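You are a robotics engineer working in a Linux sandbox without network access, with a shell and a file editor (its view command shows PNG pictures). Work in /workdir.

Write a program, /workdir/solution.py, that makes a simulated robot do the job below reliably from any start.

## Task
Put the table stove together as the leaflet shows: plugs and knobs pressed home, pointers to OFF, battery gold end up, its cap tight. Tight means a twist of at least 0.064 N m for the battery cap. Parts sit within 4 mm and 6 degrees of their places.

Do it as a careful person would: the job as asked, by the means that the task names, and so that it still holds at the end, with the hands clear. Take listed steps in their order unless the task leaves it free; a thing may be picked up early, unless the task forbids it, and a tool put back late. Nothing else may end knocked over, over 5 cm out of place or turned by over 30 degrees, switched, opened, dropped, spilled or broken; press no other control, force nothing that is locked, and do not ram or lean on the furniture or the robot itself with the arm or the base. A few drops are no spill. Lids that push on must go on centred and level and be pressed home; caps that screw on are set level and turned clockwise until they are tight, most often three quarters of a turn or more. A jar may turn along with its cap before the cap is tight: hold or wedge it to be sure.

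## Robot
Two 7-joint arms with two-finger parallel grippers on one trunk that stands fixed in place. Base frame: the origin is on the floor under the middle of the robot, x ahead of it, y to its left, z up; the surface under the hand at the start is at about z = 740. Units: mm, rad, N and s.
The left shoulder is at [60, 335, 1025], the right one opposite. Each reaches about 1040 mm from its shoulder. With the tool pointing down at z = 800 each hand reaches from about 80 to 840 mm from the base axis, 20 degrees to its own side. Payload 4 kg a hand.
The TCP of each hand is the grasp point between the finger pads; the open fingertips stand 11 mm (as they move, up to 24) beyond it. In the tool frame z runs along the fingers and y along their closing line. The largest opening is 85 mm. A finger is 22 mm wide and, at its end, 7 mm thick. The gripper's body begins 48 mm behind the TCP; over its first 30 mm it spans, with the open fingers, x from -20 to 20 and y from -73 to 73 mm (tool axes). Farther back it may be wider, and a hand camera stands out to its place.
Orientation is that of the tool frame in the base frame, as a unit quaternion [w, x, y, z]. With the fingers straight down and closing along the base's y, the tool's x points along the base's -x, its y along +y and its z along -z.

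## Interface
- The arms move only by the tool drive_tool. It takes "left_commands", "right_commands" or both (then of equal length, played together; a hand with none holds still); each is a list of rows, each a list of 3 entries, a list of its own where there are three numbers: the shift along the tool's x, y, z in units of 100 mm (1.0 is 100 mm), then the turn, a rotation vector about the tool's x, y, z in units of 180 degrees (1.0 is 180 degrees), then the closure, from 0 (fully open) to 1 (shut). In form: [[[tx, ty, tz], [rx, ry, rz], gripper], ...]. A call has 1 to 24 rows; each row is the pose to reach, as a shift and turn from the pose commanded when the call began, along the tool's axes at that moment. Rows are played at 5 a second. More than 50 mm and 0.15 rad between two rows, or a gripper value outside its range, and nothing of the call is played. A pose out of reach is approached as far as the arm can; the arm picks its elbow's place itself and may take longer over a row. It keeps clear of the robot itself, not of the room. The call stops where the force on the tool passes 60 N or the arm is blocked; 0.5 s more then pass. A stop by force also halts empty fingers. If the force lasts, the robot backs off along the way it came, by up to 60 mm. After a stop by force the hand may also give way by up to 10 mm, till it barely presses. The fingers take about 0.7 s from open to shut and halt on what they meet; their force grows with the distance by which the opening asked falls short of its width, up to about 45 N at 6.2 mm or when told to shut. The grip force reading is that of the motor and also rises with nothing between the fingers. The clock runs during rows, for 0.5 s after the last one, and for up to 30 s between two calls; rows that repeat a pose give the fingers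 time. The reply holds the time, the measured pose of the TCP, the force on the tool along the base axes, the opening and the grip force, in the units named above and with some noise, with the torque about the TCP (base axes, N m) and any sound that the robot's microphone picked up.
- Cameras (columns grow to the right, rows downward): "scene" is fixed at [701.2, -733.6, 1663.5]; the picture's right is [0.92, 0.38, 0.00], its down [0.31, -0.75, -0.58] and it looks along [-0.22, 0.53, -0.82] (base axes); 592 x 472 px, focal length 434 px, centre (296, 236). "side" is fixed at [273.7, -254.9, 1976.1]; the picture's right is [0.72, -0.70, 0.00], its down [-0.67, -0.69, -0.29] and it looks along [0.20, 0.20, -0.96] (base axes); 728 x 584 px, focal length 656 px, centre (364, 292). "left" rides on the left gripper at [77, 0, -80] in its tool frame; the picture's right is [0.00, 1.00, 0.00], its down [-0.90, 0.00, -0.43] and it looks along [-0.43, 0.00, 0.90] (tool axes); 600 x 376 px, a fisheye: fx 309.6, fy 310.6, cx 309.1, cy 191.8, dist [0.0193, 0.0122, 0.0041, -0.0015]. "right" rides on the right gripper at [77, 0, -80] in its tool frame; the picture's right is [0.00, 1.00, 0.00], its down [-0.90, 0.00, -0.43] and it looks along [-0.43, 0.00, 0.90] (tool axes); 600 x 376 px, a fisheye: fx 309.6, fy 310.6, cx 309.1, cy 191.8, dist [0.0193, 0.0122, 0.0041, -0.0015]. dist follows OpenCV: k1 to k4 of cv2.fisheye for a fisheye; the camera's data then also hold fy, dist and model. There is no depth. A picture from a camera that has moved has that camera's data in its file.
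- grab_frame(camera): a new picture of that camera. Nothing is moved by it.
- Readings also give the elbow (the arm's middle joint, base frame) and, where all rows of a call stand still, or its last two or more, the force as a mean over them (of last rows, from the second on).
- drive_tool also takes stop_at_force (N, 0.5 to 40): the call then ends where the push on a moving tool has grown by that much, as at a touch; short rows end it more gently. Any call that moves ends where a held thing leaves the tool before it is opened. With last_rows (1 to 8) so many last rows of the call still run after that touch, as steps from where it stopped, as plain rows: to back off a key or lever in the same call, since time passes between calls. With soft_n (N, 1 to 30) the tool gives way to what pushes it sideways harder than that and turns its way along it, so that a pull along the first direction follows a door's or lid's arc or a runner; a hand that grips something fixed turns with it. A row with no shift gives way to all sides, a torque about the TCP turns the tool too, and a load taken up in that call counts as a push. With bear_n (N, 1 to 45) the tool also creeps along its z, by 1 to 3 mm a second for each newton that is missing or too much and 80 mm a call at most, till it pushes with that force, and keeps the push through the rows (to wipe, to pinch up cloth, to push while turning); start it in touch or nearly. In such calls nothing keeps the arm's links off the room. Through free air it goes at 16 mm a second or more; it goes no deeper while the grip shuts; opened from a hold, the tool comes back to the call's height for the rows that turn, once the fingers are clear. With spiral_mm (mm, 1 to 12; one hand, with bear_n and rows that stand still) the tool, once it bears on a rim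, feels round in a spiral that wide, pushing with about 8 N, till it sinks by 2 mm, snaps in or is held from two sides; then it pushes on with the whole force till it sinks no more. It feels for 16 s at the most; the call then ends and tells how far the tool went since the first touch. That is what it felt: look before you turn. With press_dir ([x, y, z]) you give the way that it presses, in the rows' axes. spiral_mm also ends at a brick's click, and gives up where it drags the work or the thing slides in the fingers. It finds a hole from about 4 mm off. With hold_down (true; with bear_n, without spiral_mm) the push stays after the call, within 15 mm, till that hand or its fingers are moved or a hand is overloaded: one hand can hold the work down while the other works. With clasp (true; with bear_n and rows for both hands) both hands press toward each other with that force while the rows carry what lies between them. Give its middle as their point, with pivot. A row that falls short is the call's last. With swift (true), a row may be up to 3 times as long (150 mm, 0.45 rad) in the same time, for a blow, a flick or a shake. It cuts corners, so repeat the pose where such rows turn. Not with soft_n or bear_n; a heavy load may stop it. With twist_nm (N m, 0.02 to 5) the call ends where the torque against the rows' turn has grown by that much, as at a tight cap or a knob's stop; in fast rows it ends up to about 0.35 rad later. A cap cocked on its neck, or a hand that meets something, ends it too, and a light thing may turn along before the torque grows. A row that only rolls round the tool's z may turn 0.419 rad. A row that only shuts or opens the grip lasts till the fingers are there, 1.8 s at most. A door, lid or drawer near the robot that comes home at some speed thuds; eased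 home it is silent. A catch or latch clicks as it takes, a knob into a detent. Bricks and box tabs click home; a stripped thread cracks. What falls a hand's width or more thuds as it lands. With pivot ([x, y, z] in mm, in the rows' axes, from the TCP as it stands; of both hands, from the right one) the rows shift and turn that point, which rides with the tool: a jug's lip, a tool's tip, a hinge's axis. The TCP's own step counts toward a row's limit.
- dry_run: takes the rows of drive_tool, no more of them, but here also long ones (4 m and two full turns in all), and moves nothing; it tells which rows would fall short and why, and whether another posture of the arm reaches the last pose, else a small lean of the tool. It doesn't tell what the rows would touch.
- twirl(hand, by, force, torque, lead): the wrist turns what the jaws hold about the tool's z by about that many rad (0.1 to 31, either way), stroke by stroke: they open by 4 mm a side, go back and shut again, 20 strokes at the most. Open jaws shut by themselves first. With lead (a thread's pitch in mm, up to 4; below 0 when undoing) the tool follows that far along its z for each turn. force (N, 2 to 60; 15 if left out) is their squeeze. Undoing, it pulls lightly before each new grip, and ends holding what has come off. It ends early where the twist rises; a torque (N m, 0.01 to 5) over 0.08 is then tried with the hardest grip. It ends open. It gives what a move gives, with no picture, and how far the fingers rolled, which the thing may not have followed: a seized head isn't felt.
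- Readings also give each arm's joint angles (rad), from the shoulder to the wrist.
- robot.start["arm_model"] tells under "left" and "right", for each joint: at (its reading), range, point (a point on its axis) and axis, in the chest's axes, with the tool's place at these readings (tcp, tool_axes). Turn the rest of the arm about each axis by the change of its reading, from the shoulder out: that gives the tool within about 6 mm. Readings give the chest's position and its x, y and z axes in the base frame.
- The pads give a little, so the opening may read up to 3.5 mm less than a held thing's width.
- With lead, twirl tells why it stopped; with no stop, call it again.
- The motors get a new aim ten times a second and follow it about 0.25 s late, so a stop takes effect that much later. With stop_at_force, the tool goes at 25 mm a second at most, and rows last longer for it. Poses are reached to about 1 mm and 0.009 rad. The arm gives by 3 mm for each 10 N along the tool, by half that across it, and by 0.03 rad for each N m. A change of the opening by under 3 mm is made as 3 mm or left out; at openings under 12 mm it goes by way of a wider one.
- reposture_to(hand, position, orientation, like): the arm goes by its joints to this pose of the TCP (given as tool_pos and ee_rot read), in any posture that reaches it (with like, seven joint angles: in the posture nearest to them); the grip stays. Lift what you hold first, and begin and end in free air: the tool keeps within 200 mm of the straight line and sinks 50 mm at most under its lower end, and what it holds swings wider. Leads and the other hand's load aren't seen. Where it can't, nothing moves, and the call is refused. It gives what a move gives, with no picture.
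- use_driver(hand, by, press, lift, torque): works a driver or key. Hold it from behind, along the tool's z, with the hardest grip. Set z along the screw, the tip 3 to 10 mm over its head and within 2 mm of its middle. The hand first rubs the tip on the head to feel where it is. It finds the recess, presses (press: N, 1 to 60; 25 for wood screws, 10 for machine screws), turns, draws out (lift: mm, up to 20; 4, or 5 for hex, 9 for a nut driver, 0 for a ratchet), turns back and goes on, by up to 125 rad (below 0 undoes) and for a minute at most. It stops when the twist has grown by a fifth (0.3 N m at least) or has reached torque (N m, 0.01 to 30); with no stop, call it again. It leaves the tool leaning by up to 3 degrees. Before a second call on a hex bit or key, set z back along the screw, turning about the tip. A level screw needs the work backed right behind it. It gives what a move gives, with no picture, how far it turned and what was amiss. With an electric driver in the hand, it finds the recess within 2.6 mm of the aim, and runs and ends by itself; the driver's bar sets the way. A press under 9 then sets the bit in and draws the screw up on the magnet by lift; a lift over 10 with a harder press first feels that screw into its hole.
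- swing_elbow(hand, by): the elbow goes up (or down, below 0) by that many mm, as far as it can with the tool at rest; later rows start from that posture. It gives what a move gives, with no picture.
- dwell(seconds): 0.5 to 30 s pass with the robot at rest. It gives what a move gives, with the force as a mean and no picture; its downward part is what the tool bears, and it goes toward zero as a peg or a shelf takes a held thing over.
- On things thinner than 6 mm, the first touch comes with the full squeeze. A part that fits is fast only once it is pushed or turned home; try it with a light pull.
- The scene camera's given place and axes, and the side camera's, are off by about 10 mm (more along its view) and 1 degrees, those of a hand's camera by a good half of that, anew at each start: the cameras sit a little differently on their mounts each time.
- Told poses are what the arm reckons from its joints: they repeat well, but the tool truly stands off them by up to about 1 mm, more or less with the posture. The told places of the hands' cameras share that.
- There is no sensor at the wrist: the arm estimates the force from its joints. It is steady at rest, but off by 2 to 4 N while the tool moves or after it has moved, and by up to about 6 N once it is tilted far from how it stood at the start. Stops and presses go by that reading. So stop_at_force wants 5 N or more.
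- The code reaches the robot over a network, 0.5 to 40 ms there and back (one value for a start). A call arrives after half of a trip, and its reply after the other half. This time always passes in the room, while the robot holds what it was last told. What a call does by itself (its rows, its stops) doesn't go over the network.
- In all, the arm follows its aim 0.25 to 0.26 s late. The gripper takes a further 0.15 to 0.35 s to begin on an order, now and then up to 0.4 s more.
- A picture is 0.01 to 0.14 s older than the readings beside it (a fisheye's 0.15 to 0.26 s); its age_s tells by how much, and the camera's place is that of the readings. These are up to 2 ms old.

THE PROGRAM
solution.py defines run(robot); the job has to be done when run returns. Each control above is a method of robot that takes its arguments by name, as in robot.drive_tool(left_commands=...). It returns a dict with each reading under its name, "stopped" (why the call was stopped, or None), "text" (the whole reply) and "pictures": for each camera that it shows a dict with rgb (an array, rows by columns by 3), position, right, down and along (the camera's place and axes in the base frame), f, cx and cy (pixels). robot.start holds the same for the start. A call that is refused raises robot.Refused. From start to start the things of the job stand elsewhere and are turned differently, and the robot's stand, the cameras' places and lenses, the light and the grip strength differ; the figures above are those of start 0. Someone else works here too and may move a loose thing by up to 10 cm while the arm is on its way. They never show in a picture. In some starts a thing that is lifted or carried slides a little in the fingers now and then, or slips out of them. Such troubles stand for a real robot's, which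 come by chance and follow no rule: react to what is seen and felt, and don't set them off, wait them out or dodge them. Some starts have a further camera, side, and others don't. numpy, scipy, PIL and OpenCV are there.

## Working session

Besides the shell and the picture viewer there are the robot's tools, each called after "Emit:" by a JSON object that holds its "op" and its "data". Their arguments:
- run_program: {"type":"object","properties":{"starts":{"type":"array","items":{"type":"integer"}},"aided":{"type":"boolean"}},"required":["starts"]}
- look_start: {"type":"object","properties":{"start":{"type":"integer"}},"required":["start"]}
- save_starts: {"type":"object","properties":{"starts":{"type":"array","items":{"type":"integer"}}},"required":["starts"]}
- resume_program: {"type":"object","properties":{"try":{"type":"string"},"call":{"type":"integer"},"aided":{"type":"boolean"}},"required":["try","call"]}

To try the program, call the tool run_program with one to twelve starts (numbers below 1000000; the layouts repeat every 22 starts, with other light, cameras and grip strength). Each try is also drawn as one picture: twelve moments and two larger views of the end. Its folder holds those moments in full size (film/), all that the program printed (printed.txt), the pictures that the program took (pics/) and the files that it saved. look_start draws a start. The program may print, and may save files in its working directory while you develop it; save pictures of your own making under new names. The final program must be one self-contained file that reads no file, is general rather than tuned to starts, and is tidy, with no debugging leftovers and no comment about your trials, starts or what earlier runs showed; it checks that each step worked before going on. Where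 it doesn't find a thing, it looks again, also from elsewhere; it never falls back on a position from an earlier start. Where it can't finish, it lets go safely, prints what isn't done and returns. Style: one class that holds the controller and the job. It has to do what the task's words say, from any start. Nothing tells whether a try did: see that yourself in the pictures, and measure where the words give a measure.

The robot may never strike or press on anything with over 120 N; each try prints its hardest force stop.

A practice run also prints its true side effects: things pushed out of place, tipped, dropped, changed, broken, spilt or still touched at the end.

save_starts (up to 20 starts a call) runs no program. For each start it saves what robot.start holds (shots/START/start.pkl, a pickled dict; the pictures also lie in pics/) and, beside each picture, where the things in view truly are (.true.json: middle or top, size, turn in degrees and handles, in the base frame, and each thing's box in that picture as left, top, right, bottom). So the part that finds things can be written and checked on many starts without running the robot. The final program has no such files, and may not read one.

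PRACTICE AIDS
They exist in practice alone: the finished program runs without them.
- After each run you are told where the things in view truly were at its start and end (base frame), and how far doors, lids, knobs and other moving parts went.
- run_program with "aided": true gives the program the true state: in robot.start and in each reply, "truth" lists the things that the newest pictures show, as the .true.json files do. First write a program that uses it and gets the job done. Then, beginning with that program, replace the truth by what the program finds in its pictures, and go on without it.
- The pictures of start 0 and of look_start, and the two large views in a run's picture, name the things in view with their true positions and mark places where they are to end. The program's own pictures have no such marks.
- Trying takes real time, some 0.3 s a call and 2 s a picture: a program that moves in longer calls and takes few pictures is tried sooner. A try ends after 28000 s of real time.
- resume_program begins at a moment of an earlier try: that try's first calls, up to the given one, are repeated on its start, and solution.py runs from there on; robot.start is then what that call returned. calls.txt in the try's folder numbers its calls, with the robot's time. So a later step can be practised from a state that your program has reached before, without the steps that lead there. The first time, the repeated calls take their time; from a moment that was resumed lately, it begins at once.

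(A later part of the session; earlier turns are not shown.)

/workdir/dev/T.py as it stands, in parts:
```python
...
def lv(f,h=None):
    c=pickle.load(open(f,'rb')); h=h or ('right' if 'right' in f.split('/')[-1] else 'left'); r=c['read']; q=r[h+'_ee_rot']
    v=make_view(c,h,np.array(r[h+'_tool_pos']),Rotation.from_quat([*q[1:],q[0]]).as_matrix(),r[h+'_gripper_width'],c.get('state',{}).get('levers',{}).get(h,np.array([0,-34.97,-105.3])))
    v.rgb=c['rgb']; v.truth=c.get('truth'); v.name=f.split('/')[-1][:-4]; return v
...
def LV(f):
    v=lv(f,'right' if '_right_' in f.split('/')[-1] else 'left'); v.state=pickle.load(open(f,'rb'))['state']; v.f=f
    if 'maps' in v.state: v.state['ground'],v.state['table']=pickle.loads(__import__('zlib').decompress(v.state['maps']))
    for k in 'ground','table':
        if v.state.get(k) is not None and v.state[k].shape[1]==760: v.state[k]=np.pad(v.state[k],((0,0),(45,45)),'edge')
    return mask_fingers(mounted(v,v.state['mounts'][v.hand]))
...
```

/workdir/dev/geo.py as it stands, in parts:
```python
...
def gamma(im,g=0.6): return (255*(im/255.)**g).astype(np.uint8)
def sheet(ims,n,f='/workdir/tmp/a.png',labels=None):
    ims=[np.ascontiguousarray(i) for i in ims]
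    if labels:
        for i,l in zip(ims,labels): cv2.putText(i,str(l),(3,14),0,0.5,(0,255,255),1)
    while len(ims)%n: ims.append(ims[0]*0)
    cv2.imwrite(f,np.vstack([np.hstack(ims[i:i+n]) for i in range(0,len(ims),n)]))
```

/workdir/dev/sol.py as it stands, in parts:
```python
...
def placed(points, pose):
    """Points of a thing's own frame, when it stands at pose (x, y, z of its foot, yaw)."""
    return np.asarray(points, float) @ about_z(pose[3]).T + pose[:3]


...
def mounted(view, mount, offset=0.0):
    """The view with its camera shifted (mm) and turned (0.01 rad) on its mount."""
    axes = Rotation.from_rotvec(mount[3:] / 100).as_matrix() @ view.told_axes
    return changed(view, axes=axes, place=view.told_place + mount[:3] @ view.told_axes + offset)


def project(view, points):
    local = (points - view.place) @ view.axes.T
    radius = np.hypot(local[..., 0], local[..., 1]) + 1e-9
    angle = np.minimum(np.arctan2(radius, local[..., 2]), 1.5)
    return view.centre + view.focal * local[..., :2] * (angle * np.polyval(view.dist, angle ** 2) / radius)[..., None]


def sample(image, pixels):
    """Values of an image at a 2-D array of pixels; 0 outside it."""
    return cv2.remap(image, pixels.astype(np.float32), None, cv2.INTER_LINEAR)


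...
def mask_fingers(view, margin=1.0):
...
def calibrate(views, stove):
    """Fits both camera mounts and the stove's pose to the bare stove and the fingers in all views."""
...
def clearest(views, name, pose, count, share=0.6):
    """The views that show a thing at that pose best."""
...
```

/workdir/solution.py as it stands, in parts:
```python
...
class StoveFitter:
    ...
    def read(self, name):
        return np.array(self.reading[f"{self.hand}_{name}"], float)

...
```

```bash
cd /workdir; cat src/i_job.py; cat dev/tail.py
```

```text
    def find_stove_again(self):
        """Looks at the whole stove from high up, in case it has been moved."""
        views = []
        for y in (-100, 100):
            view = self.look_at(np.r_[self.stove[0], y + 60 * SIDE[self.hand], TOP], self.arm.turn, 330)
            views.append(self.without_load(view))
        grey = mosaic(views, TOP, self.table_tones)["grey"]
        pose, _ = find_rectangle(grey, STOVE_HALF, TOP, self.stove[3] + np.arange(-0.45, 0.46, 0.03))
        pose, score = max((fit(view, stove_outline, pose, (0, 1, 3), (12, 6, 3, 2)) for view in views), key=lambda r: r[1])
        if score > 0.25:
            self.stove_is_at(pose)

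    # ------------------------------------------------------------ taking a part

    def approach(self, step, failed):
        """Brings a hand over a part for this step and measures the part there; gives it and the grip for it."""
        name, near = step.name, None
        for _ in range(6):
            if near is not None or not self.loose(name):
                self.search(name, near)
            seat, parts = self.on_stove(step.place), self.loose(name)
            part = parts[0] if name == "spark plug" else max(parts, key=lambda thing: thing.pose[1] * step.place[1])
            below = [thing for thing in self.things
                     if thing.mounted and np.hypot(*(thing.pose - seat)[:2]) < 5 and not KINDS[thing.name].hole]
            seat[2] = max(seat[2], step.entry - KINDS[name].tips)
            grip = plan_grip(part, seat, [self.heights(part), self.heights(part, *below)], self.hand, failed)
            if grip.cost == np.inf:
                raise RuntimeError(f"the {name} is out of reach")
            self.use(grip.hand)
            self.arm.opening = max(jaws(name)[0], 30)
            sign = self.loose("block")[0] if part.slot else part
            shape, before = KINDS[sign.name], sign.pose
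            view = self.look_at(before[:3] + 10 * UP, stance(grip, before, grip.take)[1], max(165, 3 * shape.radius))
            sign.pose, score = locate(view, shape.outline, before, shape.period)
            near = None if score > 0.45 else before
            if not faces_right_way(view, name, sign.pose):
                sign.pose[3] += np.pi
            elif near is None and np.linalg.norm((sign.pose - before) * [1, 1, 0, 25]) < 6:
                if sign is part:
                    grip.take += sign.pose[3] - before[3]
                else:
                    self.fill_block()
                    part = self.loose(name)[0]
                if self.still_there(sign, part, grip):
                    return part, grip
                near = before
            if near is not None:
                self.forget(sign)
        raise RuntimeError(f"the {name} could not be made out")

    def still_there(self, sign, part, grip):
        """A last look, at the part or at what it stands in, with the fingertips just over it."""
        tcp, turn = stance(grip, part.pose, grip.take)
        high = max(self.arm.tcp[2], self.clear_height(tcp, turn))
        self.move((np.r_[self.arm.tcp[:2], high], self.arm.turn), (np.r_[tcp[:2], high], turn), stride=25)
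        self.arm.opening = jaws(part.name)[0]
        self.reach_down(tcp + (KINDS[part.name].height - KINDS[part.name].tips + 5) * UP)
        self.move((self.arm.tcp, turn))
        pose, score = locate(self.corrected(self.picture()), KINDS[sign.name].outline, sign.pose, reaches=(4, 2))
        return score > 0.3 and np.linalg.norm(pose - sign.pose) < 3.5

    def take(self, part, grip):
        tcp, _ = stance(grip, part.pose, grip.take)
        self.arm.opening = jaws(part.name)[0]
        short = self.reach_down(tcp)
        if short > 3:
            raise RuntimeError(f"the fingers met something {short:.0f} mm above their place on the {part.name}")
        width = self.jaws_to(0)
        if abs(width - KINDS[part.name].width) > 3:
            raise RuntimeError(f"the jaws shut to {width:.1f} mm on the {part.name}")
        grip.offset = grip.offset + (self.read("tool_pos") - tcp) * UP
        self.held, self.snapped = Record(part=part, grip=grip), False
        self.rise(24, stride=8)

    def holding(self):
        return self.held is not None and abs(self.read("gripper_width") - self.held.grip.width) < 3

    def in_hand(self):
        """Where the held part is if it has not slid, with the yaw of its seat."""
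        return np.r_[self.read("tool_pos") - about_z(self.arm.turn[0]) @ self.held.grip.offset, self.stove[3]]

    def without_load(self, view):
        if self.held is None or KINDS[self.held.part.name].hole:
            return view
        return masked(view, hulls(self.held.part.name, self.in_hand()))

    # ------------------------------------------------------------ mounting it

    def aim(self, step):
        """Carries the part beside its seat, looks at both, and gives the TCP and turn that put it home."""
        shape, grip = KINDS[step.name], self.held.grip
        for first in True, False:
            seat = self.on_stove(step.place)
            tcp, turn = stance(grip, seat, grip.leave)
            back = 0 if shape.hole else 32 + 0.6 * shape.radius + 30 * np.sin(turn[1])
            self.travel(tcp + (self.tallest() + 15 - seat[2]) * UP - back * level(turn[0]), turn)
            if not self.holding():
                raise RuntimeError(f"the {step.name} slipped out of the fingers")
            view = self.corrected(self.picture())
            base = self.mounted_at(seat, step.onto)
            pose, score = locate(self.without_load(view), KINDS[step.onto].outline, base.pose)
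            offset = (pose - base.pose) * (score > 0.35)
            if score > 0.35 or not first:
                break
            self.find_stove_again()
        if base.pose[2] == TOP or np.linalg.norm(offset) > 5:   # parts higher up have play of their own
            self.stove_is_at(self.stove + offset)
        elif shape.hole:
            offset /= 2
        return stance(grip, seat + offset - self.held_offset(view), grip.leave)

    def held_offset(self, view):
        """How far the held part is seen to have slid from its place in the hand; small amounts are doubted."""
        name, expected = self.held.part.name, self.in_hand()
        expected[:3] += 1.3 * unit(expected[:3] - view.place)       # it looks a little farther off than it is
        pose, _ = locate(view, KINDS[name].outline, expected)
        free = (0, 1) if name == "drip tray" else (0, 1, 2)
        pose, score = fit(view, unsigned(KINDS[name].outline), pose, free, (4, 3, 2, 2, 2))
        offset = (pose - expected)[:3] @ about_z(self.arm.turn[0])
        doubt = np.array({"drip tray": (2, 3, 1), "spark plug": (12, 12, 12)}.get(name, (1.2, 9, 1.5)))
        return np.r_[about_z(self.arm.turn[0]) @ (offset ** 3 / (offset ** 2 + doubt ** 2)), 0] * (score > 0.35)

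    def seat(self, step):
        """Lowers the part onto its seat, and feels for the way in if it lands on the rim."""
        depth = step.entry - TOP - step.place[2]
        enough = depth - min(0.55 * depth, 13)
        for _ in range(3):
            home, turn = self.aim(step)
            start = home + (depth + (36 if KINDS[step.name].hole else 10)) * UP
            self.move((np.r_[home[:2], self.arm.tcp[2]], turn), (start, turn), stride=20)
            self.lower(home - 6 * UP)
            on_rim = self.read("tool_pos")[2] - home[2] > enough
            if self.holding() and on_rim:
                self.stay(3, bear_n=8, spiral_mm=4)
                self.take_stock()
            if not self.holding():
                raise RuntimeError(f"the {step.name} slipped out of the fingers")
            if self.read("tool_pos")[2] - home[2] <= enough:
                if on_rim and KINDS[step.onto].look:        # feeling about drags a loose base aside: ease it back
                    self.move((self.arm.tcp + (home - self.arm.tcp) * [0.5, 0.5, 0], turn), settle=1)
                return
        raise RuntimeError(f"the {step.name} did not go onto its seat")

    def let_go(self):
        name, width, self.held = self.held.part.name, self.held.grip.width, None
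        self.jaws_to(max(jaws(name)[1], width + 8))
        self.rise(KINDS[name].height - KINDS[name].tips + 12, stride=10)

    def over(self, part, opening, tips):
        """Brings the upright hand over a mounted part; gives the TCP that has the fingertips at that height on it."""
        grip = Record(lean=(0, 0), offset=(tips + fingertip(opening)) * UP)
        layers, points = with_margins(self.heights(part)), hand_points(opening)
        cost, bearing = best_stance(self.hand, grip, part.pose, self.arm.turn[:1], layers, points)
        if cost > 1.5:
            options = [(*best_stance(hand, grip, part.pose, ALL_ROUND, layers, points), hand) for hand in SIDE]
            _, bearing, hand = min(options, key=lambda option: option[0] + (option[2] != self.hand))
            self.use(hand)
        tcp, turn = stance(grip, part.pose, bearing)
        above = tcp + (KINDS[part.name].height - tips + 14) * UP
        self.arm.opening = opening
        if cost > 1.5:
            self.travel(above, turn)
        else:
            self.move((above, turn), settle=3)
        return tcp

    def push_down(self):
        """Pushes harder step by step until something snaps, giving way sideways so that the stove stays put."""
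        sag = -0.2 * level(heading(self.arm.tcp - SHOULDER[self.hand]))
        gone, force = np.zeros(3), np.zeros(3)
        while force[2] < 51 and gone[2] > -54 and not self.snapped:
            shift = 0.2 * force * [1, 1, 0] + 3 * (sag - UP)
            self.drive([(shift @ self.arm.axes, np.zeros(3))] * 3)
            if self.reading["stopped"]:
                return self.take_stock()
            gone, force = gone + shift, self.read("force")
        self.drive([(-gone @ self.arm.axes * k / 4, np.zeros(3)) for k in range(1, 5)])

    def pinch_pin(self, plug):
        """Shuts the jaws on a plug's pin, so that they can push on its shoulder without sliding off."""
        self.lower(self.over(plug, 16, 47.5), stride=4)
        for _ in range(4):
            width = self.jaws_to(0)
            if 0.7 < width < 5:
                return
            self.jaws_to(16)
            self.rise(3 if width > 5 else -3)
        raise RuntimeError("the spark plug is not in its hole")

    def press(self, part):
        """Presses a plug or a knob home."""
        for _ in range(3):
            if self.snapped:
                return
            if part.name == "spark plug":
                self.pinch_pin(part)
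                self.lower(self.arm.tcp - 8 * UP)
            elif not 4 < self.lower(self.over(part, 0, KINDS[part.name].height) - 8 * UP) < 14:
                raise RuntimeError(f"the {part.name} is not on its seat")
            self.push_down()
            self.jaws_to(16)
            self.rise(25)
        if not self.snapped:
            print(f"A {part.name} was pressed hard but was not heard to snap home.")

    def tighten(self, cap):
        """Turns the battery cap clockwise until the wrist feels it tight, and feels that it has gone down."""
        for _ in range(3):
            self.reach_down(self.over(cap, 42, 5))
            tight = any(self.twirl(by=24, torque=0.12, lead=2) for _ in range(3))
            self.rise(30)
            height = self.lower(self.over(cap, 0, KINDS[cap.name].height) - 14 * UP) - 14
            self.rise(20)
            if tight and height < -THREAD / 2:
                cap.pose[2] -= THREAD
                return
            if tight:                                   # cocked on its neck: undo it and start again
                self.reach_down(self.over(cap, 42, 5))
                self.twirl(by=-4, lead=-2)
                self.rise(30)
        raise RuntimeError("the battery cap did not get tight")

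    def twirl(self, **how):
        self.reading = self.robot.twirl(hand=self.hand, force=20, **how)
        tight = "torque" in (self.reading["stopped"] or "")
        self.take_stock()
        self.jaws_to(42)
        return tight

    def is_seen(self, name, seat, enough=0.33):
        """Checks by sight, if need be from two sides, that a part is on its seat."""
        shape = KINDS[name]
        target = seat[:3] + shape.height * UP * (not shape.hole)
        for turn in self.arm.turn, np.array([self.arm.turn[0] - np.copysign(1.2, self.arm.twist), 0, 0]):
            view = self.look_at(target, turn, max(150, 3 * shape.radius))
            pose, score = fit(view, unsigned(shape.outline), seat, (0, 1, 3) if shape.period else (0, 1))
            in_place = np.linalg.norm((pose - seat)[:2]) < 4.8 and abs(pose[3] - seat[3]) < 0.1
            if score > enough and in_place and faces_right_way(view, name, pose):
                return True
        return False

    def mount(self, step):
        """One step of the leaflet, with fresh tries after a mishap."""
        failed, part = [], None
        for attempt in range(7):
            try:
                if not (attempt and self.recover(part, step, attempt > 1)):
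                    part, grip = self.approach(step, failed)
                    failed.append(grip)
                    self.take(part, grip)
                    self.seat(step)
                    self.let_go()
                self.out_of_block(part)
                part.pose, part.mounted = self.on_stove(step.place), True
                if part.name in ("spark plug", "knob"):
                    self.press(part)
                elif part.name == "battery cap":
                    self.tighten(part)
                if self.is_seen(part.name, part.pose):
                    return
                print(f"Mishap: the {part.name} is not seen on its seat.")
            except (RuntimeError, self.robot.Refused) as mishap:
                print(f"Mishap: {mishap}.")
        raise RuntimeError(f"the {step.name} could not be mounted")

    def recover(self, part, step, repeated):
        """Frees the hand after a mishap and finds out afresh how the part lies; tells whether it fell onto its seat."""
        dropped, seat = self.held is not None and not self.holding(), self.on_stove(step.place)
        near = self.in_hand() if dropped else part and part.pose
        self.free_hand()
        if dropped and np.hypot(*(near - seat)[:2]) < 8 and self.is_seen(part.name, seat, enough=0.5):
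            return True
        if part and (dropped or repeated or not part.slot):
            self.out_of_block(part)
            self.forget(part)
            if part.name in self.missing():
                self.fallen.add(part.name)
                self.rescue(part.name, self.review(), near)
        return False

    def free_hand(self):
        """Sets a held part down at its place on the table, and lifts the empty hand."""
        if self.holding():
            tcp, turn = stance(self.held.grip, self.held.part.pose, self.held.grip.take)
            self.travel(tcp + 25 * UP, turn)
            self.lower(tcp - 40 * UP, force=5)
            self.let_go()
        elif self.arm.opening == 0:
            self.jaws_to(min(self.read("gripper_width") + 10, 85))
        self.held = None
        self.rise(max(self.clear_height(self.arm.tcp, self.arm.turn) - self.arm.tcp[2], 5))

    def centre(self, step):
        """A pan rest stands loose: if it is seen off the middle of its burner, it is drawn back there."""
        seat = self.on_stove(step.place)
        rest, cap = self.mounted_at(seat, step.name), self.mounted_at(seat, step.onto)
        grip = plan_grip(rest, seat, [self.heights(rest)], self.hand)
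        self.use(grip.hand)
        self.arm.opening = opening = jaws(rest.name)[0]
        for _ in range(3):
            view = self.look_at(seat[:3], stance(grip, seat, grip.take)[1], 250)
            pose, score = locate(view, rest_outline, seat, with_yaw=True)
            off = (pose - seat - (locate(view, KINDS[cap.name].outline, cap.pose)[0] - cap.pose) / 2)[:3]
            if score < 0.45 or np.linalg.norm(off) < 2.2:
                return
            tcp, turn = stance(grip, pose, grip.take + pose[3] - seat[3])
            self.travel(tcp + 25 * UP, turn)
            if self.reach_down(tcp) < 3 and abs(self.jaws_to(0) - grip.width) < 3:
                self.move((tcp - off + UP, turn), settle=1)
            self.jaws_to(opening)

    def assemble(self):
        steps = list(LEAFLET)
        try:
            self.survey()
            while steps:
                self.mount(steps[0])
                steps.pop(0)
            for step in LEAFLET:
                if step.name == "pan rest":
                    self.centre(step)
            print("The stove is put together.")
        except (RuntimeError, LookupError, self.robot.Refused) as mishap:
            print(f"Stopped, since {mishap}. Not done: {', '.join(step.name for step in steps)}.")
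            with suppress(RuntimeError, self.robot.Refused):
                self.free_hand()
        with suppress(RuntimeError, self.robot.Refused):
            self.go_to_post(PARK)


def run(robot):
    StoveFitter(robot).assemble()


# ---- development logging
import pickle as _pk, traceback as _tb, re as _re
np.set_printoptions(suppress=True, linewidth=200, precision=2)
_L = Record(f=None, n=0, me=None, tag='', depth=0, calls=0)
def _say(*a):
    print('%6.1f' % _L.me.reading['time_s'] if _L.me else '', *a, file=_L.f, flush=True)
def _extra(r):
    return ' | '.join(x for x in r['text'].split('\n') if x and not x.startswith(('time_s','left_','right_','chest','truth','left joints','right joints','stopped')))[:400]
class _R:
    def __init__(s, r): s.r = r; s.start = r.start; s.Refused = r.Refused
    def grab_frame(s, **k):
        r = s.r.grab_frame(**k); me = _L.me; _L.n += 1; _L.calls += 1; h = k['camera']
        d = dict(r['pictures'][h]); d['truth'] = r.get('truth'); d['read'] = {a: b for a, b in me.reading.items() if a not in ('pictures', 'text', 'truth')}
        d['state'] = dict(levers=me.levers, mounts=me.mounts, stove=me.stove, things=me.things, slots=me.slots, tones=me.table_tones, held=me.held, maps=__import__('zlib').compress(_pk.dumps((None if me.ground is None else me.ground.astype(np.int16), me.table))), call=_L.calls)
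        _pk.dump(d, open('v%03d_%s_%s.pkl' % (_L.n, h, _L.tag), 'wb')); _say('  pic', _L.n, h, _L.tag)
        return r
    def __getattr__(s, n):
        def f(**k):
            _L.calls += 1; r = getattr(s.r, n)(**k); h = _L.me.hand; o = {a: b for a, b in k.items() if 'commands' not in a}
            print('%6.1f' % r['time_s'], '    .', h[0], n if n != 'drive_tool' else len(k[h + '_commands']), o or '', r[h + '_tool_pos'], 'F', r[h + '_force'], 'w', r[h + '_gripper_width'], 'q7', r[h + '_joint angles'][6], ('STOP ' + r['stopped'].split('; the commanded')[0]) if r['stopped'] else '', _extra(r), file=_L.f, flush=True)
            return r
        return f
def _brief(x):
    if isinstance(x, Record): return '<view>' if hasattr(x, 'colour') else '{' + ' '.join('%s' % _brief(v) for v in vars(x).values()) + '}'
    if isinstance(x, (tuple, list)): return '(' + ' '.join(_brief(v) for v in x) + ')'
    if isinstance(x, (float, np.floating)): return '%.2f' % x
    return '' if x is None else str(x)
def _wrapm(name):
    g = getattr(StoveFitter, name)
    def f(self, *a, **k):
        old = _L.tag; what = getattr(a[0], 'name', a[0] if isinstance(a[0], str) else '') if a else ''
        _L.tag = name + '-' + what.replace(' ', ''); _say('>', name, what)
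        try:
            r = g(self, *a, **k)
            if r is not None: _say('<', name, what, _brief(r))
            return r
        except Exception as e:
            if not getattr(e, 'told', 0): _say('!!', name, what, repr(e)[:300]); e.told = 1
            raise
        finally: _L.tag = old
    setattr(StoveFitter, name, f)
for _n in 'survey search approach take aim seat press tighten centre is_seen mount recover rescue look_closely hand_over set_down stand_up find_stove_again held_offset'.split():
    if hasattr(StoveFitter, _n): _wrapm(_n)
_fit, _find = fit, find_things
def fit(view, shape, pose, *a, **k):
    r = _fit(view, shape, pose, *a, **k)
    if not _L.depth and _L.f: _say('  fit', _L.tag, r[0], 'd', r[0] - pose, 'score %.2f' % r[1])
    return r
_locate = locate
def locate(view, shape, pose, *a, **k):
    _L.depth += 1; r = _locate(view, shape, pose, *a, **k); _L.depth -= 1
    if not _L.depth and _L.f: _say('  fit', _L.tag, r[0], 'd', r[0] - pose, 'score %.2f' % r[1])
    return r
def find_things(*a, **k):
    _L.depth += 1; r = _find(*a, **k); _L.depth -= 1
    _say('  found', len(r), 'of', len(a[2]), [(t.name, t.pose.round(1).tolist(), round(float(t.score), 2)) for t in r]); return r
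def _wrapf(name):
    g = globals()[name]
    def f(*a, **k):
        _L.depth += 1
        try: r = g(*a, **k)
        finally: _L.depth -= 1
        _say('  =', name, _brief(r[:5] if isinstance(r, list) else r).replace('\n', '')); return r
    globals()[name] = f
for _n in 'likely_places make_out plan_rescue'.split(): _wrapf(_n)
def run(robot):
    _L.f = open('log.txt', 'w'); me = _L.me = StoveFitter(_R(robot))
    try: me.assemble()
    except Exception: _say(_tb.format_exc()); print(_tb.format_exc()[-500:])
    _say('mounts', me.mounts)
```

```bash
cd /workdir; awk 'length>120{print FILENAME":"FNR": "length}' src/*.py; python -m pyflakes solution.py 2>&1 | head; python - <<'E'
import ast,re
s=open('solution.py').read(); t=ast.parse(s)
names=[]
for n in ast.walk(t):
    if isinstance(n,ast.FunctionDef): names.append(n.name)
for n in t.body:
    if isinstance(n,ast.Assign):
        for x in ast.walk(n.targets[0]):
            if isinstance(x,ast.Name): names.append(x.id)
for n in names:
    if len(re.findall(r'\b'+n+r'\b',s))<2: print('unused',n)
E
cat dev/sub.py; cat dev/M.py; ls runs | sed 's/_start.*//' | uniq -c; ls runs/032_start14 | head -20
```

```text
src/c_kinds.py:120: 123
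src/e_plan.py:102: 121
src/f_fallen.py:92: 126
src/f_fallen.py:133: 123
src/f_fallen.py:149: 139
src/f_fallen.py:212: 122
src/f_fallen.py:240: 122
src/f_fallen.py:246: 125
src/g_ctrl.py:46: 123
src/g_ctrl.py:187: 128
src/g_ctrl.py:244: 121
src/h_rescue.py:14: 122
src/h_rescue.py:120: 121
src/i_job.py:10: 123
python3.13: No module named pyflakes
unused __init__
def sub(f,*pairs):
    f=f if f.startswith('/') else '/workdir/src/'+f
    s=open(f).read()
    for a,b in pairs:
        assert a in s,(f,a); s=s.replace(a,b)
    open(f,'w').write(s)
def span(f,a,b,new):
    f='/workdir/src/'+f; s=open(f).read(); i=s.index(a); j=s.index(b,i) if b else len(s); open(f,'w').write(s[:i]+new+s[j:])
# M.py run start:firstpic[:x:y:half] -> colour mosaics of the tour before that picture
from F import *
def tourviews(run,pic):
    fs=[f for f in sorted(glob.glob(f'/workdir/runs/{run}/v*.pkl')) if int(f.split('/')[-1][1:4])<pic and re.search('recover|search|survey',f)]
    return [LV(f) for f in fs[-12:]]
def colour(V,x0,x1,y0,y1,z=745,res=1.):
    P=np.stack(np.meshgrid(np.arange(x1,x0,-res),np.arange(y1,y0,-res),[z],indexing='ij'),-1)[:,:,0]; best=np.zeros(P.shape[:2]); out=np.zeros(P.shape[:2]+(3,),np.uint8)
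    me=fitter(V[-1]); on=(np.abs(((P-me.stove[:3])@about_z(me.stove[3]))[...,:2])<STOVE_HALF).all(-1); P[on,2]=805
    for v in V:
        u=project(v,P); r=P-v.place; w=np.where(on,sample(v.free,u)>.99,sample(me.without_stove(v).free,u)>.99)*r[...,2]**2/(r**2).sum(-1)**1.5; m=w>best; out[m]=sample(v.rgb[...,::-1].copy(),u)[m]; best=np.maximum(best,w)
    return gamma(out,.8)
if __name__=='__main__':
    ims=[]
    for a in sys.argv[2:]:
        s,p,*c=map(int,a.split(':')); x,y,h=c or (560,0,400); V=tourviews(f'{sys.argv[1]}_start{s}',p)
        ims.append(cv2.resize(colour(V,x-h,x+h,y-h,y+h,res=h/230),(460,460)))
    sheet(ims,3,labels=sys.argv[2:])
     12 019
      3 020
      1 021
     12 022
      6 023
      8 024
     12 025
     10 026
     12 027
     12 028
      5 029
     12 030
      8 031
     10 032
calls.txt
film
film.png
log.txt
printed.txt
solution.py
v001_left_survey-.pkl
v002_left_survey-.pkl
v003_left_survey-.pkl
v004_left_survey-.pkl
v005_left_survey-.pkl
v006_left_survey-.pkl
v007_right_survey-.pkl
v008_right_survey-.pkl
v009_right_survey-.pkl
v010_right_survey-.pkl
v011_right_survey-.pkl
v012_right_survey-.pkl
v020_right_recover-throat.pkl
v021_right_recover-throat.pkl
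```

```bash
cd /workdir/dev; OMP_NUM_THREADS=1 timeout 570 python t17.py 023 2>&1 | tail -8
```

```text
023_4:150 spark plug t90/None e0.0 s0.50
78 good of 79 {'small head': np.float64(0.78), 'big cap': np.float64(0.89), 'throat': np.float64(1.1), 'small cap': np.float64(0.87), 'spark plug': np.float64(0.84), 'battery cap': np.float64(0.79), 'drip tray': np.float64(0.93), 'battery': np.float64(0.78), 'pan rest': np.float64(0.87), 'big head': np.float64(0.79), 'knob': np.float64(0.76), 'simmer cap': np.float64(0.94)}
```

```bash
cd /workdir/dev; cat F.py; cat T.py | head -60; ls ../runs/032_start14 | sed -n 18,80p | tr '\n' ' '; ls ../runs/030_start62 | tr '\n' ' ' | head -c 1500
```

```text
from T import *
import re
def group(run,pic):
    fs=[]
    for n in range(pic-2,pic+1):
        fs+=glob.glob(f'/workdir/runs/{run}/v%03d_*look_closely*.pkl'%n)
    V=[LV(f) for f in fs]; me=fitter(V[-1]); me.ground=me.ground.astype(float); me.table=V[-1].state['table']
    name=next(n for n in BODIES if n.replace(' ','')==fs[-1].split('-')[-1][:-4])
    return me,name,me.for_fallen(V,name)
def logged(run):
    out=[];pic=0
    for l in open(f'/workdir/runs/{run}/log.txt'):
        if ' pic ' in l: pic=int(l.split()[2])
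        m=re.search(r'= make_out \{(.*?) \[(.*?)\] \[(\[.*\])\].* (\S+)\}',l)
        if m:
            a=np.array([float(x) for x in re.findall(r'-?\d+\.\d*',m[3])]).reshape(3,3)[:,2]; out.append((pic,m[1],np.r_[np.array(m[2].split(),float)+a*BODIES[m[1]].middle,a]))
    return out
def draw(v,name,g,out=150,pts=True):
    sh=BODIES[name]; ax=g[None,None,3:]; P=np.vstack([silhouette(v,g[None,None,:3]-sh.middle*ax,ax,*c[:3])[0][0] for c in sh.cylinders+sh.marks])
    return show(v,P if pts else None,g[:3],max(34,KINDS[name].radius*1.3),out)
if __name__=='__main__':
    ims=[];lab=[]
    for a in sys.argv[2:]:
        s,p=map(int,a.split(':')); run=f'{sys.argv[1]}_start{s}'; me,name,V=group(run,p); g=next(x[2] for x in logged(run) if x[0]==p)
        for i in range(3): ims.append(draw(V[min(i,len(V)-1)],name,g,pts=i!=2)); lab.append(f'{a} {name}' if i==0 else '')
    sheet(ims,9,labels=lab)
import sys,glob,pickle,json,os,time
src=''.join(open(f).read() for f in sorted(glob.glob('/workdir/src/[a-z]_*.py')))
open('/workdir/dev/sol.py','w').write(src)
from sol import *
import sol
from geo import sheet,gamma
def lv(f,h=None):
    c=pickle.load(open(f,'rb')); h=h or ('right' if 'right' in f.split('/')[-1] else 'left'); r=c['read']; q=r[h+'_ee_rot']
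    v=make_view(c,h,np.array(r[h+'_tool_pos']),Rotation.from_quat([*q[1:],q[0]]).as_matrix(),r[h+'_gripper_width'],c.get('state',{}).get('levers',{}).get(h,np.array([0,-34.97,-105.3])))
    v.rgb=c['rgb']; v.truth=c.get('truth'); v.name=f.split('/')[-1][:-4]; return v
def survey(s): return [lv(f) for f in sorted(glob.glob(f'/workdir/runs/016_start{s}/s_*.pkl'))]
def show(v,P,C,half,out=300,g=.75,col=None):
    u=project(v,np.array(C,float)); s=out/(2*half*v.focal[0]/np.linalg.norm(np.array(C)-v.place))
    im=gamma(cv2.warpAffine(v.rgb[...,::-1].copy(),np.array([[s,0,out/2-s*u[0]],[0,s,out/2-s*u[1]]]),(out,out),flags=cv2.INTER_CUBIC),g)
    if P is not None:
      for i,q in enumerate((project(v,P[:,:3])-u)*s+out/2):
        if abs(q).max()<2000: cv2.circle(im,(int(q[0]*16),int(q[1]*16)),16,(0,255,0) if col is None or col[i] else (0,0,255),-1,cv2.LINE_AA,4)
    return im
S6=(5,6,10,17,25,38)
np.set_printoptions(suppress=True,linewidth=200,precision=2)
def LV(f):
    v=lv(f,'right' if '_right_' in f.split('/')[-1] else 'left'); v.state=pickle.load(open(f,'rb'))['state']; v.f=f
    if 'maps' in v.state: v.state['ground'],v.state['table']=pickle.loads(__import__('zlib').decompress(v.state['maps']))
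    for k in 'ground','table':
        if v.state.get(k) is not None and v.state[k].shape[1]==760: v.state[k]=np.pad(v.state[k],((0,0),(45,45)),'edge')
    return mask_fingers(mounted(v,v.state['mounts'][v.hand]))
def G(run,tag): return [LV(f) for f in sorted(glob.glob(f'/workdir/runs/{run}/v*_{tag}.pkl'))]
def nearest(v,name,mounted=None,ahead=45):
    p=v.tcp+v.tool[:,0]*ahead
    return min([t for t in v.state['things'] if t.name==name and mounted in(None,t.mounted)],key=lambda t:np.linalg.norm(t.pose[:2]-p[:2]))
def fitshow(v,shape,pose,half,z=0,free=(0,1),out=270,reaches=(9,5,3,2)):
    p,sc=fit(v,shape,pose,free,reaches); o=moved(outline_in(v,shape,p),p); m=match(v,o,2)
    im=show(v,o[m.visible],p[:3]+[0,0,z],half,out,col=((m.weight>.5)&(abs(m.offset)<1))[m.visible]); cv2.putText(im,'%s %.2f'%((p-pose)[list(free)].round(1),sc),(3,14),0,.5,(0,255,255),1); return im
def recal(run):
    V=G(run,'survey-'); st=G(run,'aim-throat')[0].state['stove']; return calibrate([mask_fingers(v,12) for v in V],st)
def fitter(v):
    me=StoveFitter.__new__(StoveFitter); s=v.state
    me.mounts,me.stove,me.things,me.table_tones,me.levers=s['mounts'],s['stove'],s['things'],s['tones'],s['levers']; me.hand=v.hand; me.held=None; me.ground=s.get('ground'); return me
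v012_right_survey-.pkl v020_right_recover-throat.pkl v021_right_recover-throat.pkl v022_right_recover-throat.pkl v023_right_recover-throat.pkl v024_right_recover-throat.pkl v025_right_recover-throat.pkl v026_left_recover-throat.pkl v027_left_recover-throat.pkl v028_left_recover-throat.pkl v029_left_recover-throat.pkl v030_left_recover-throat.pkl v031_left_recover-throat.pkl v032_left_look_closely-throat.pkl v033_left_look_closely-throat.pkl v034_left_look_closely-throat.pkl v035_right_look_closely-throat.pkl v036_right_look_closely-throat.pkl v037_right_look_closely-throat.pkl v045_right_recover-sparkplug.pkl v046_right_recover-sparkplug.pkl v047_right_recover-sparkplug.pkl v048_right_recover-sparkplug.pkl v049_right_recover-sparkplug.pkl v050_right_recover-sparkplug.pkl v051_left_recover-sparkplug.pkl v052_left_recover-sparkplug.pkl v053_left_recover-sparkplug.pkl v054_left_recover-sparkplug.pkl v055_left_recover-sparkplug.pkl v056_left_recover-sparkplug.pkl v057_left_look_closely-sparkplug.pkl v058_left_look_closely-sparkplug.pkl v059_left_look_closely-sparkplug.pkl v060_right_look_closely-sparkplug.pkl v061_right_look_closely-sparkplug.pkl v062_right_look_closely-sparkplug.pkl v063_right_look_closely-sparkplug.pkl v064_right_look_closely-sparkplug.pkl v065_right_look_closely-sparkplug.pkl v066_left_look_closely-sparkplug.pkl v067_left_look_closely-sparkplug.pkl v068_left_look_closely-sparkplug.pkl v069_right_look_closely-sparkplug.pkl v070_right_look_closely-sparkplug.pkl v071_right_look_closely-sparkplug.pkl calls.txt film film.png log.txt printed.txt solution.py 
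```

```bash
cd /workdir/dev; cat > q.py <<'E'
from T import *
ims=[]
for run in '032_start14','032_start8','032_start13':
    fs=sorted(glob.glob(f'/workdir/runs/{run}/v*survey*.pkl')); last=LV(sorted(glob.glob(f'/workdir/runs/{run}/v*.pkl'))[12])
    V=[lv(f,'right' if '_right_' in f else 'left') for f in fs]
    mounts,st=calibrate(V,last.state['stove']); V=[mask_fingers(mounted(v,mounts[v.hand])) for v in V]
    for y in 120,-120:
        c=np.r_[placed([30,y,4],st),0]; v=clearest(V,'drip tray',c,1)[0]
        P=np.stack(np.meshgrid(np.arange(70,-70,-1/3)+30,np.arange(70,-70,-1/3)+y,[4],indexing='ij'),-1)[:,:,0]
        ims.append(gamma(sample(v.rgb[...,::-1].copy(),project(v,placed(P,st))),.9))
sheet(ims,2)
E
OMP_NUM_THREADS=1 python q.py
```

```text
(no output)
```

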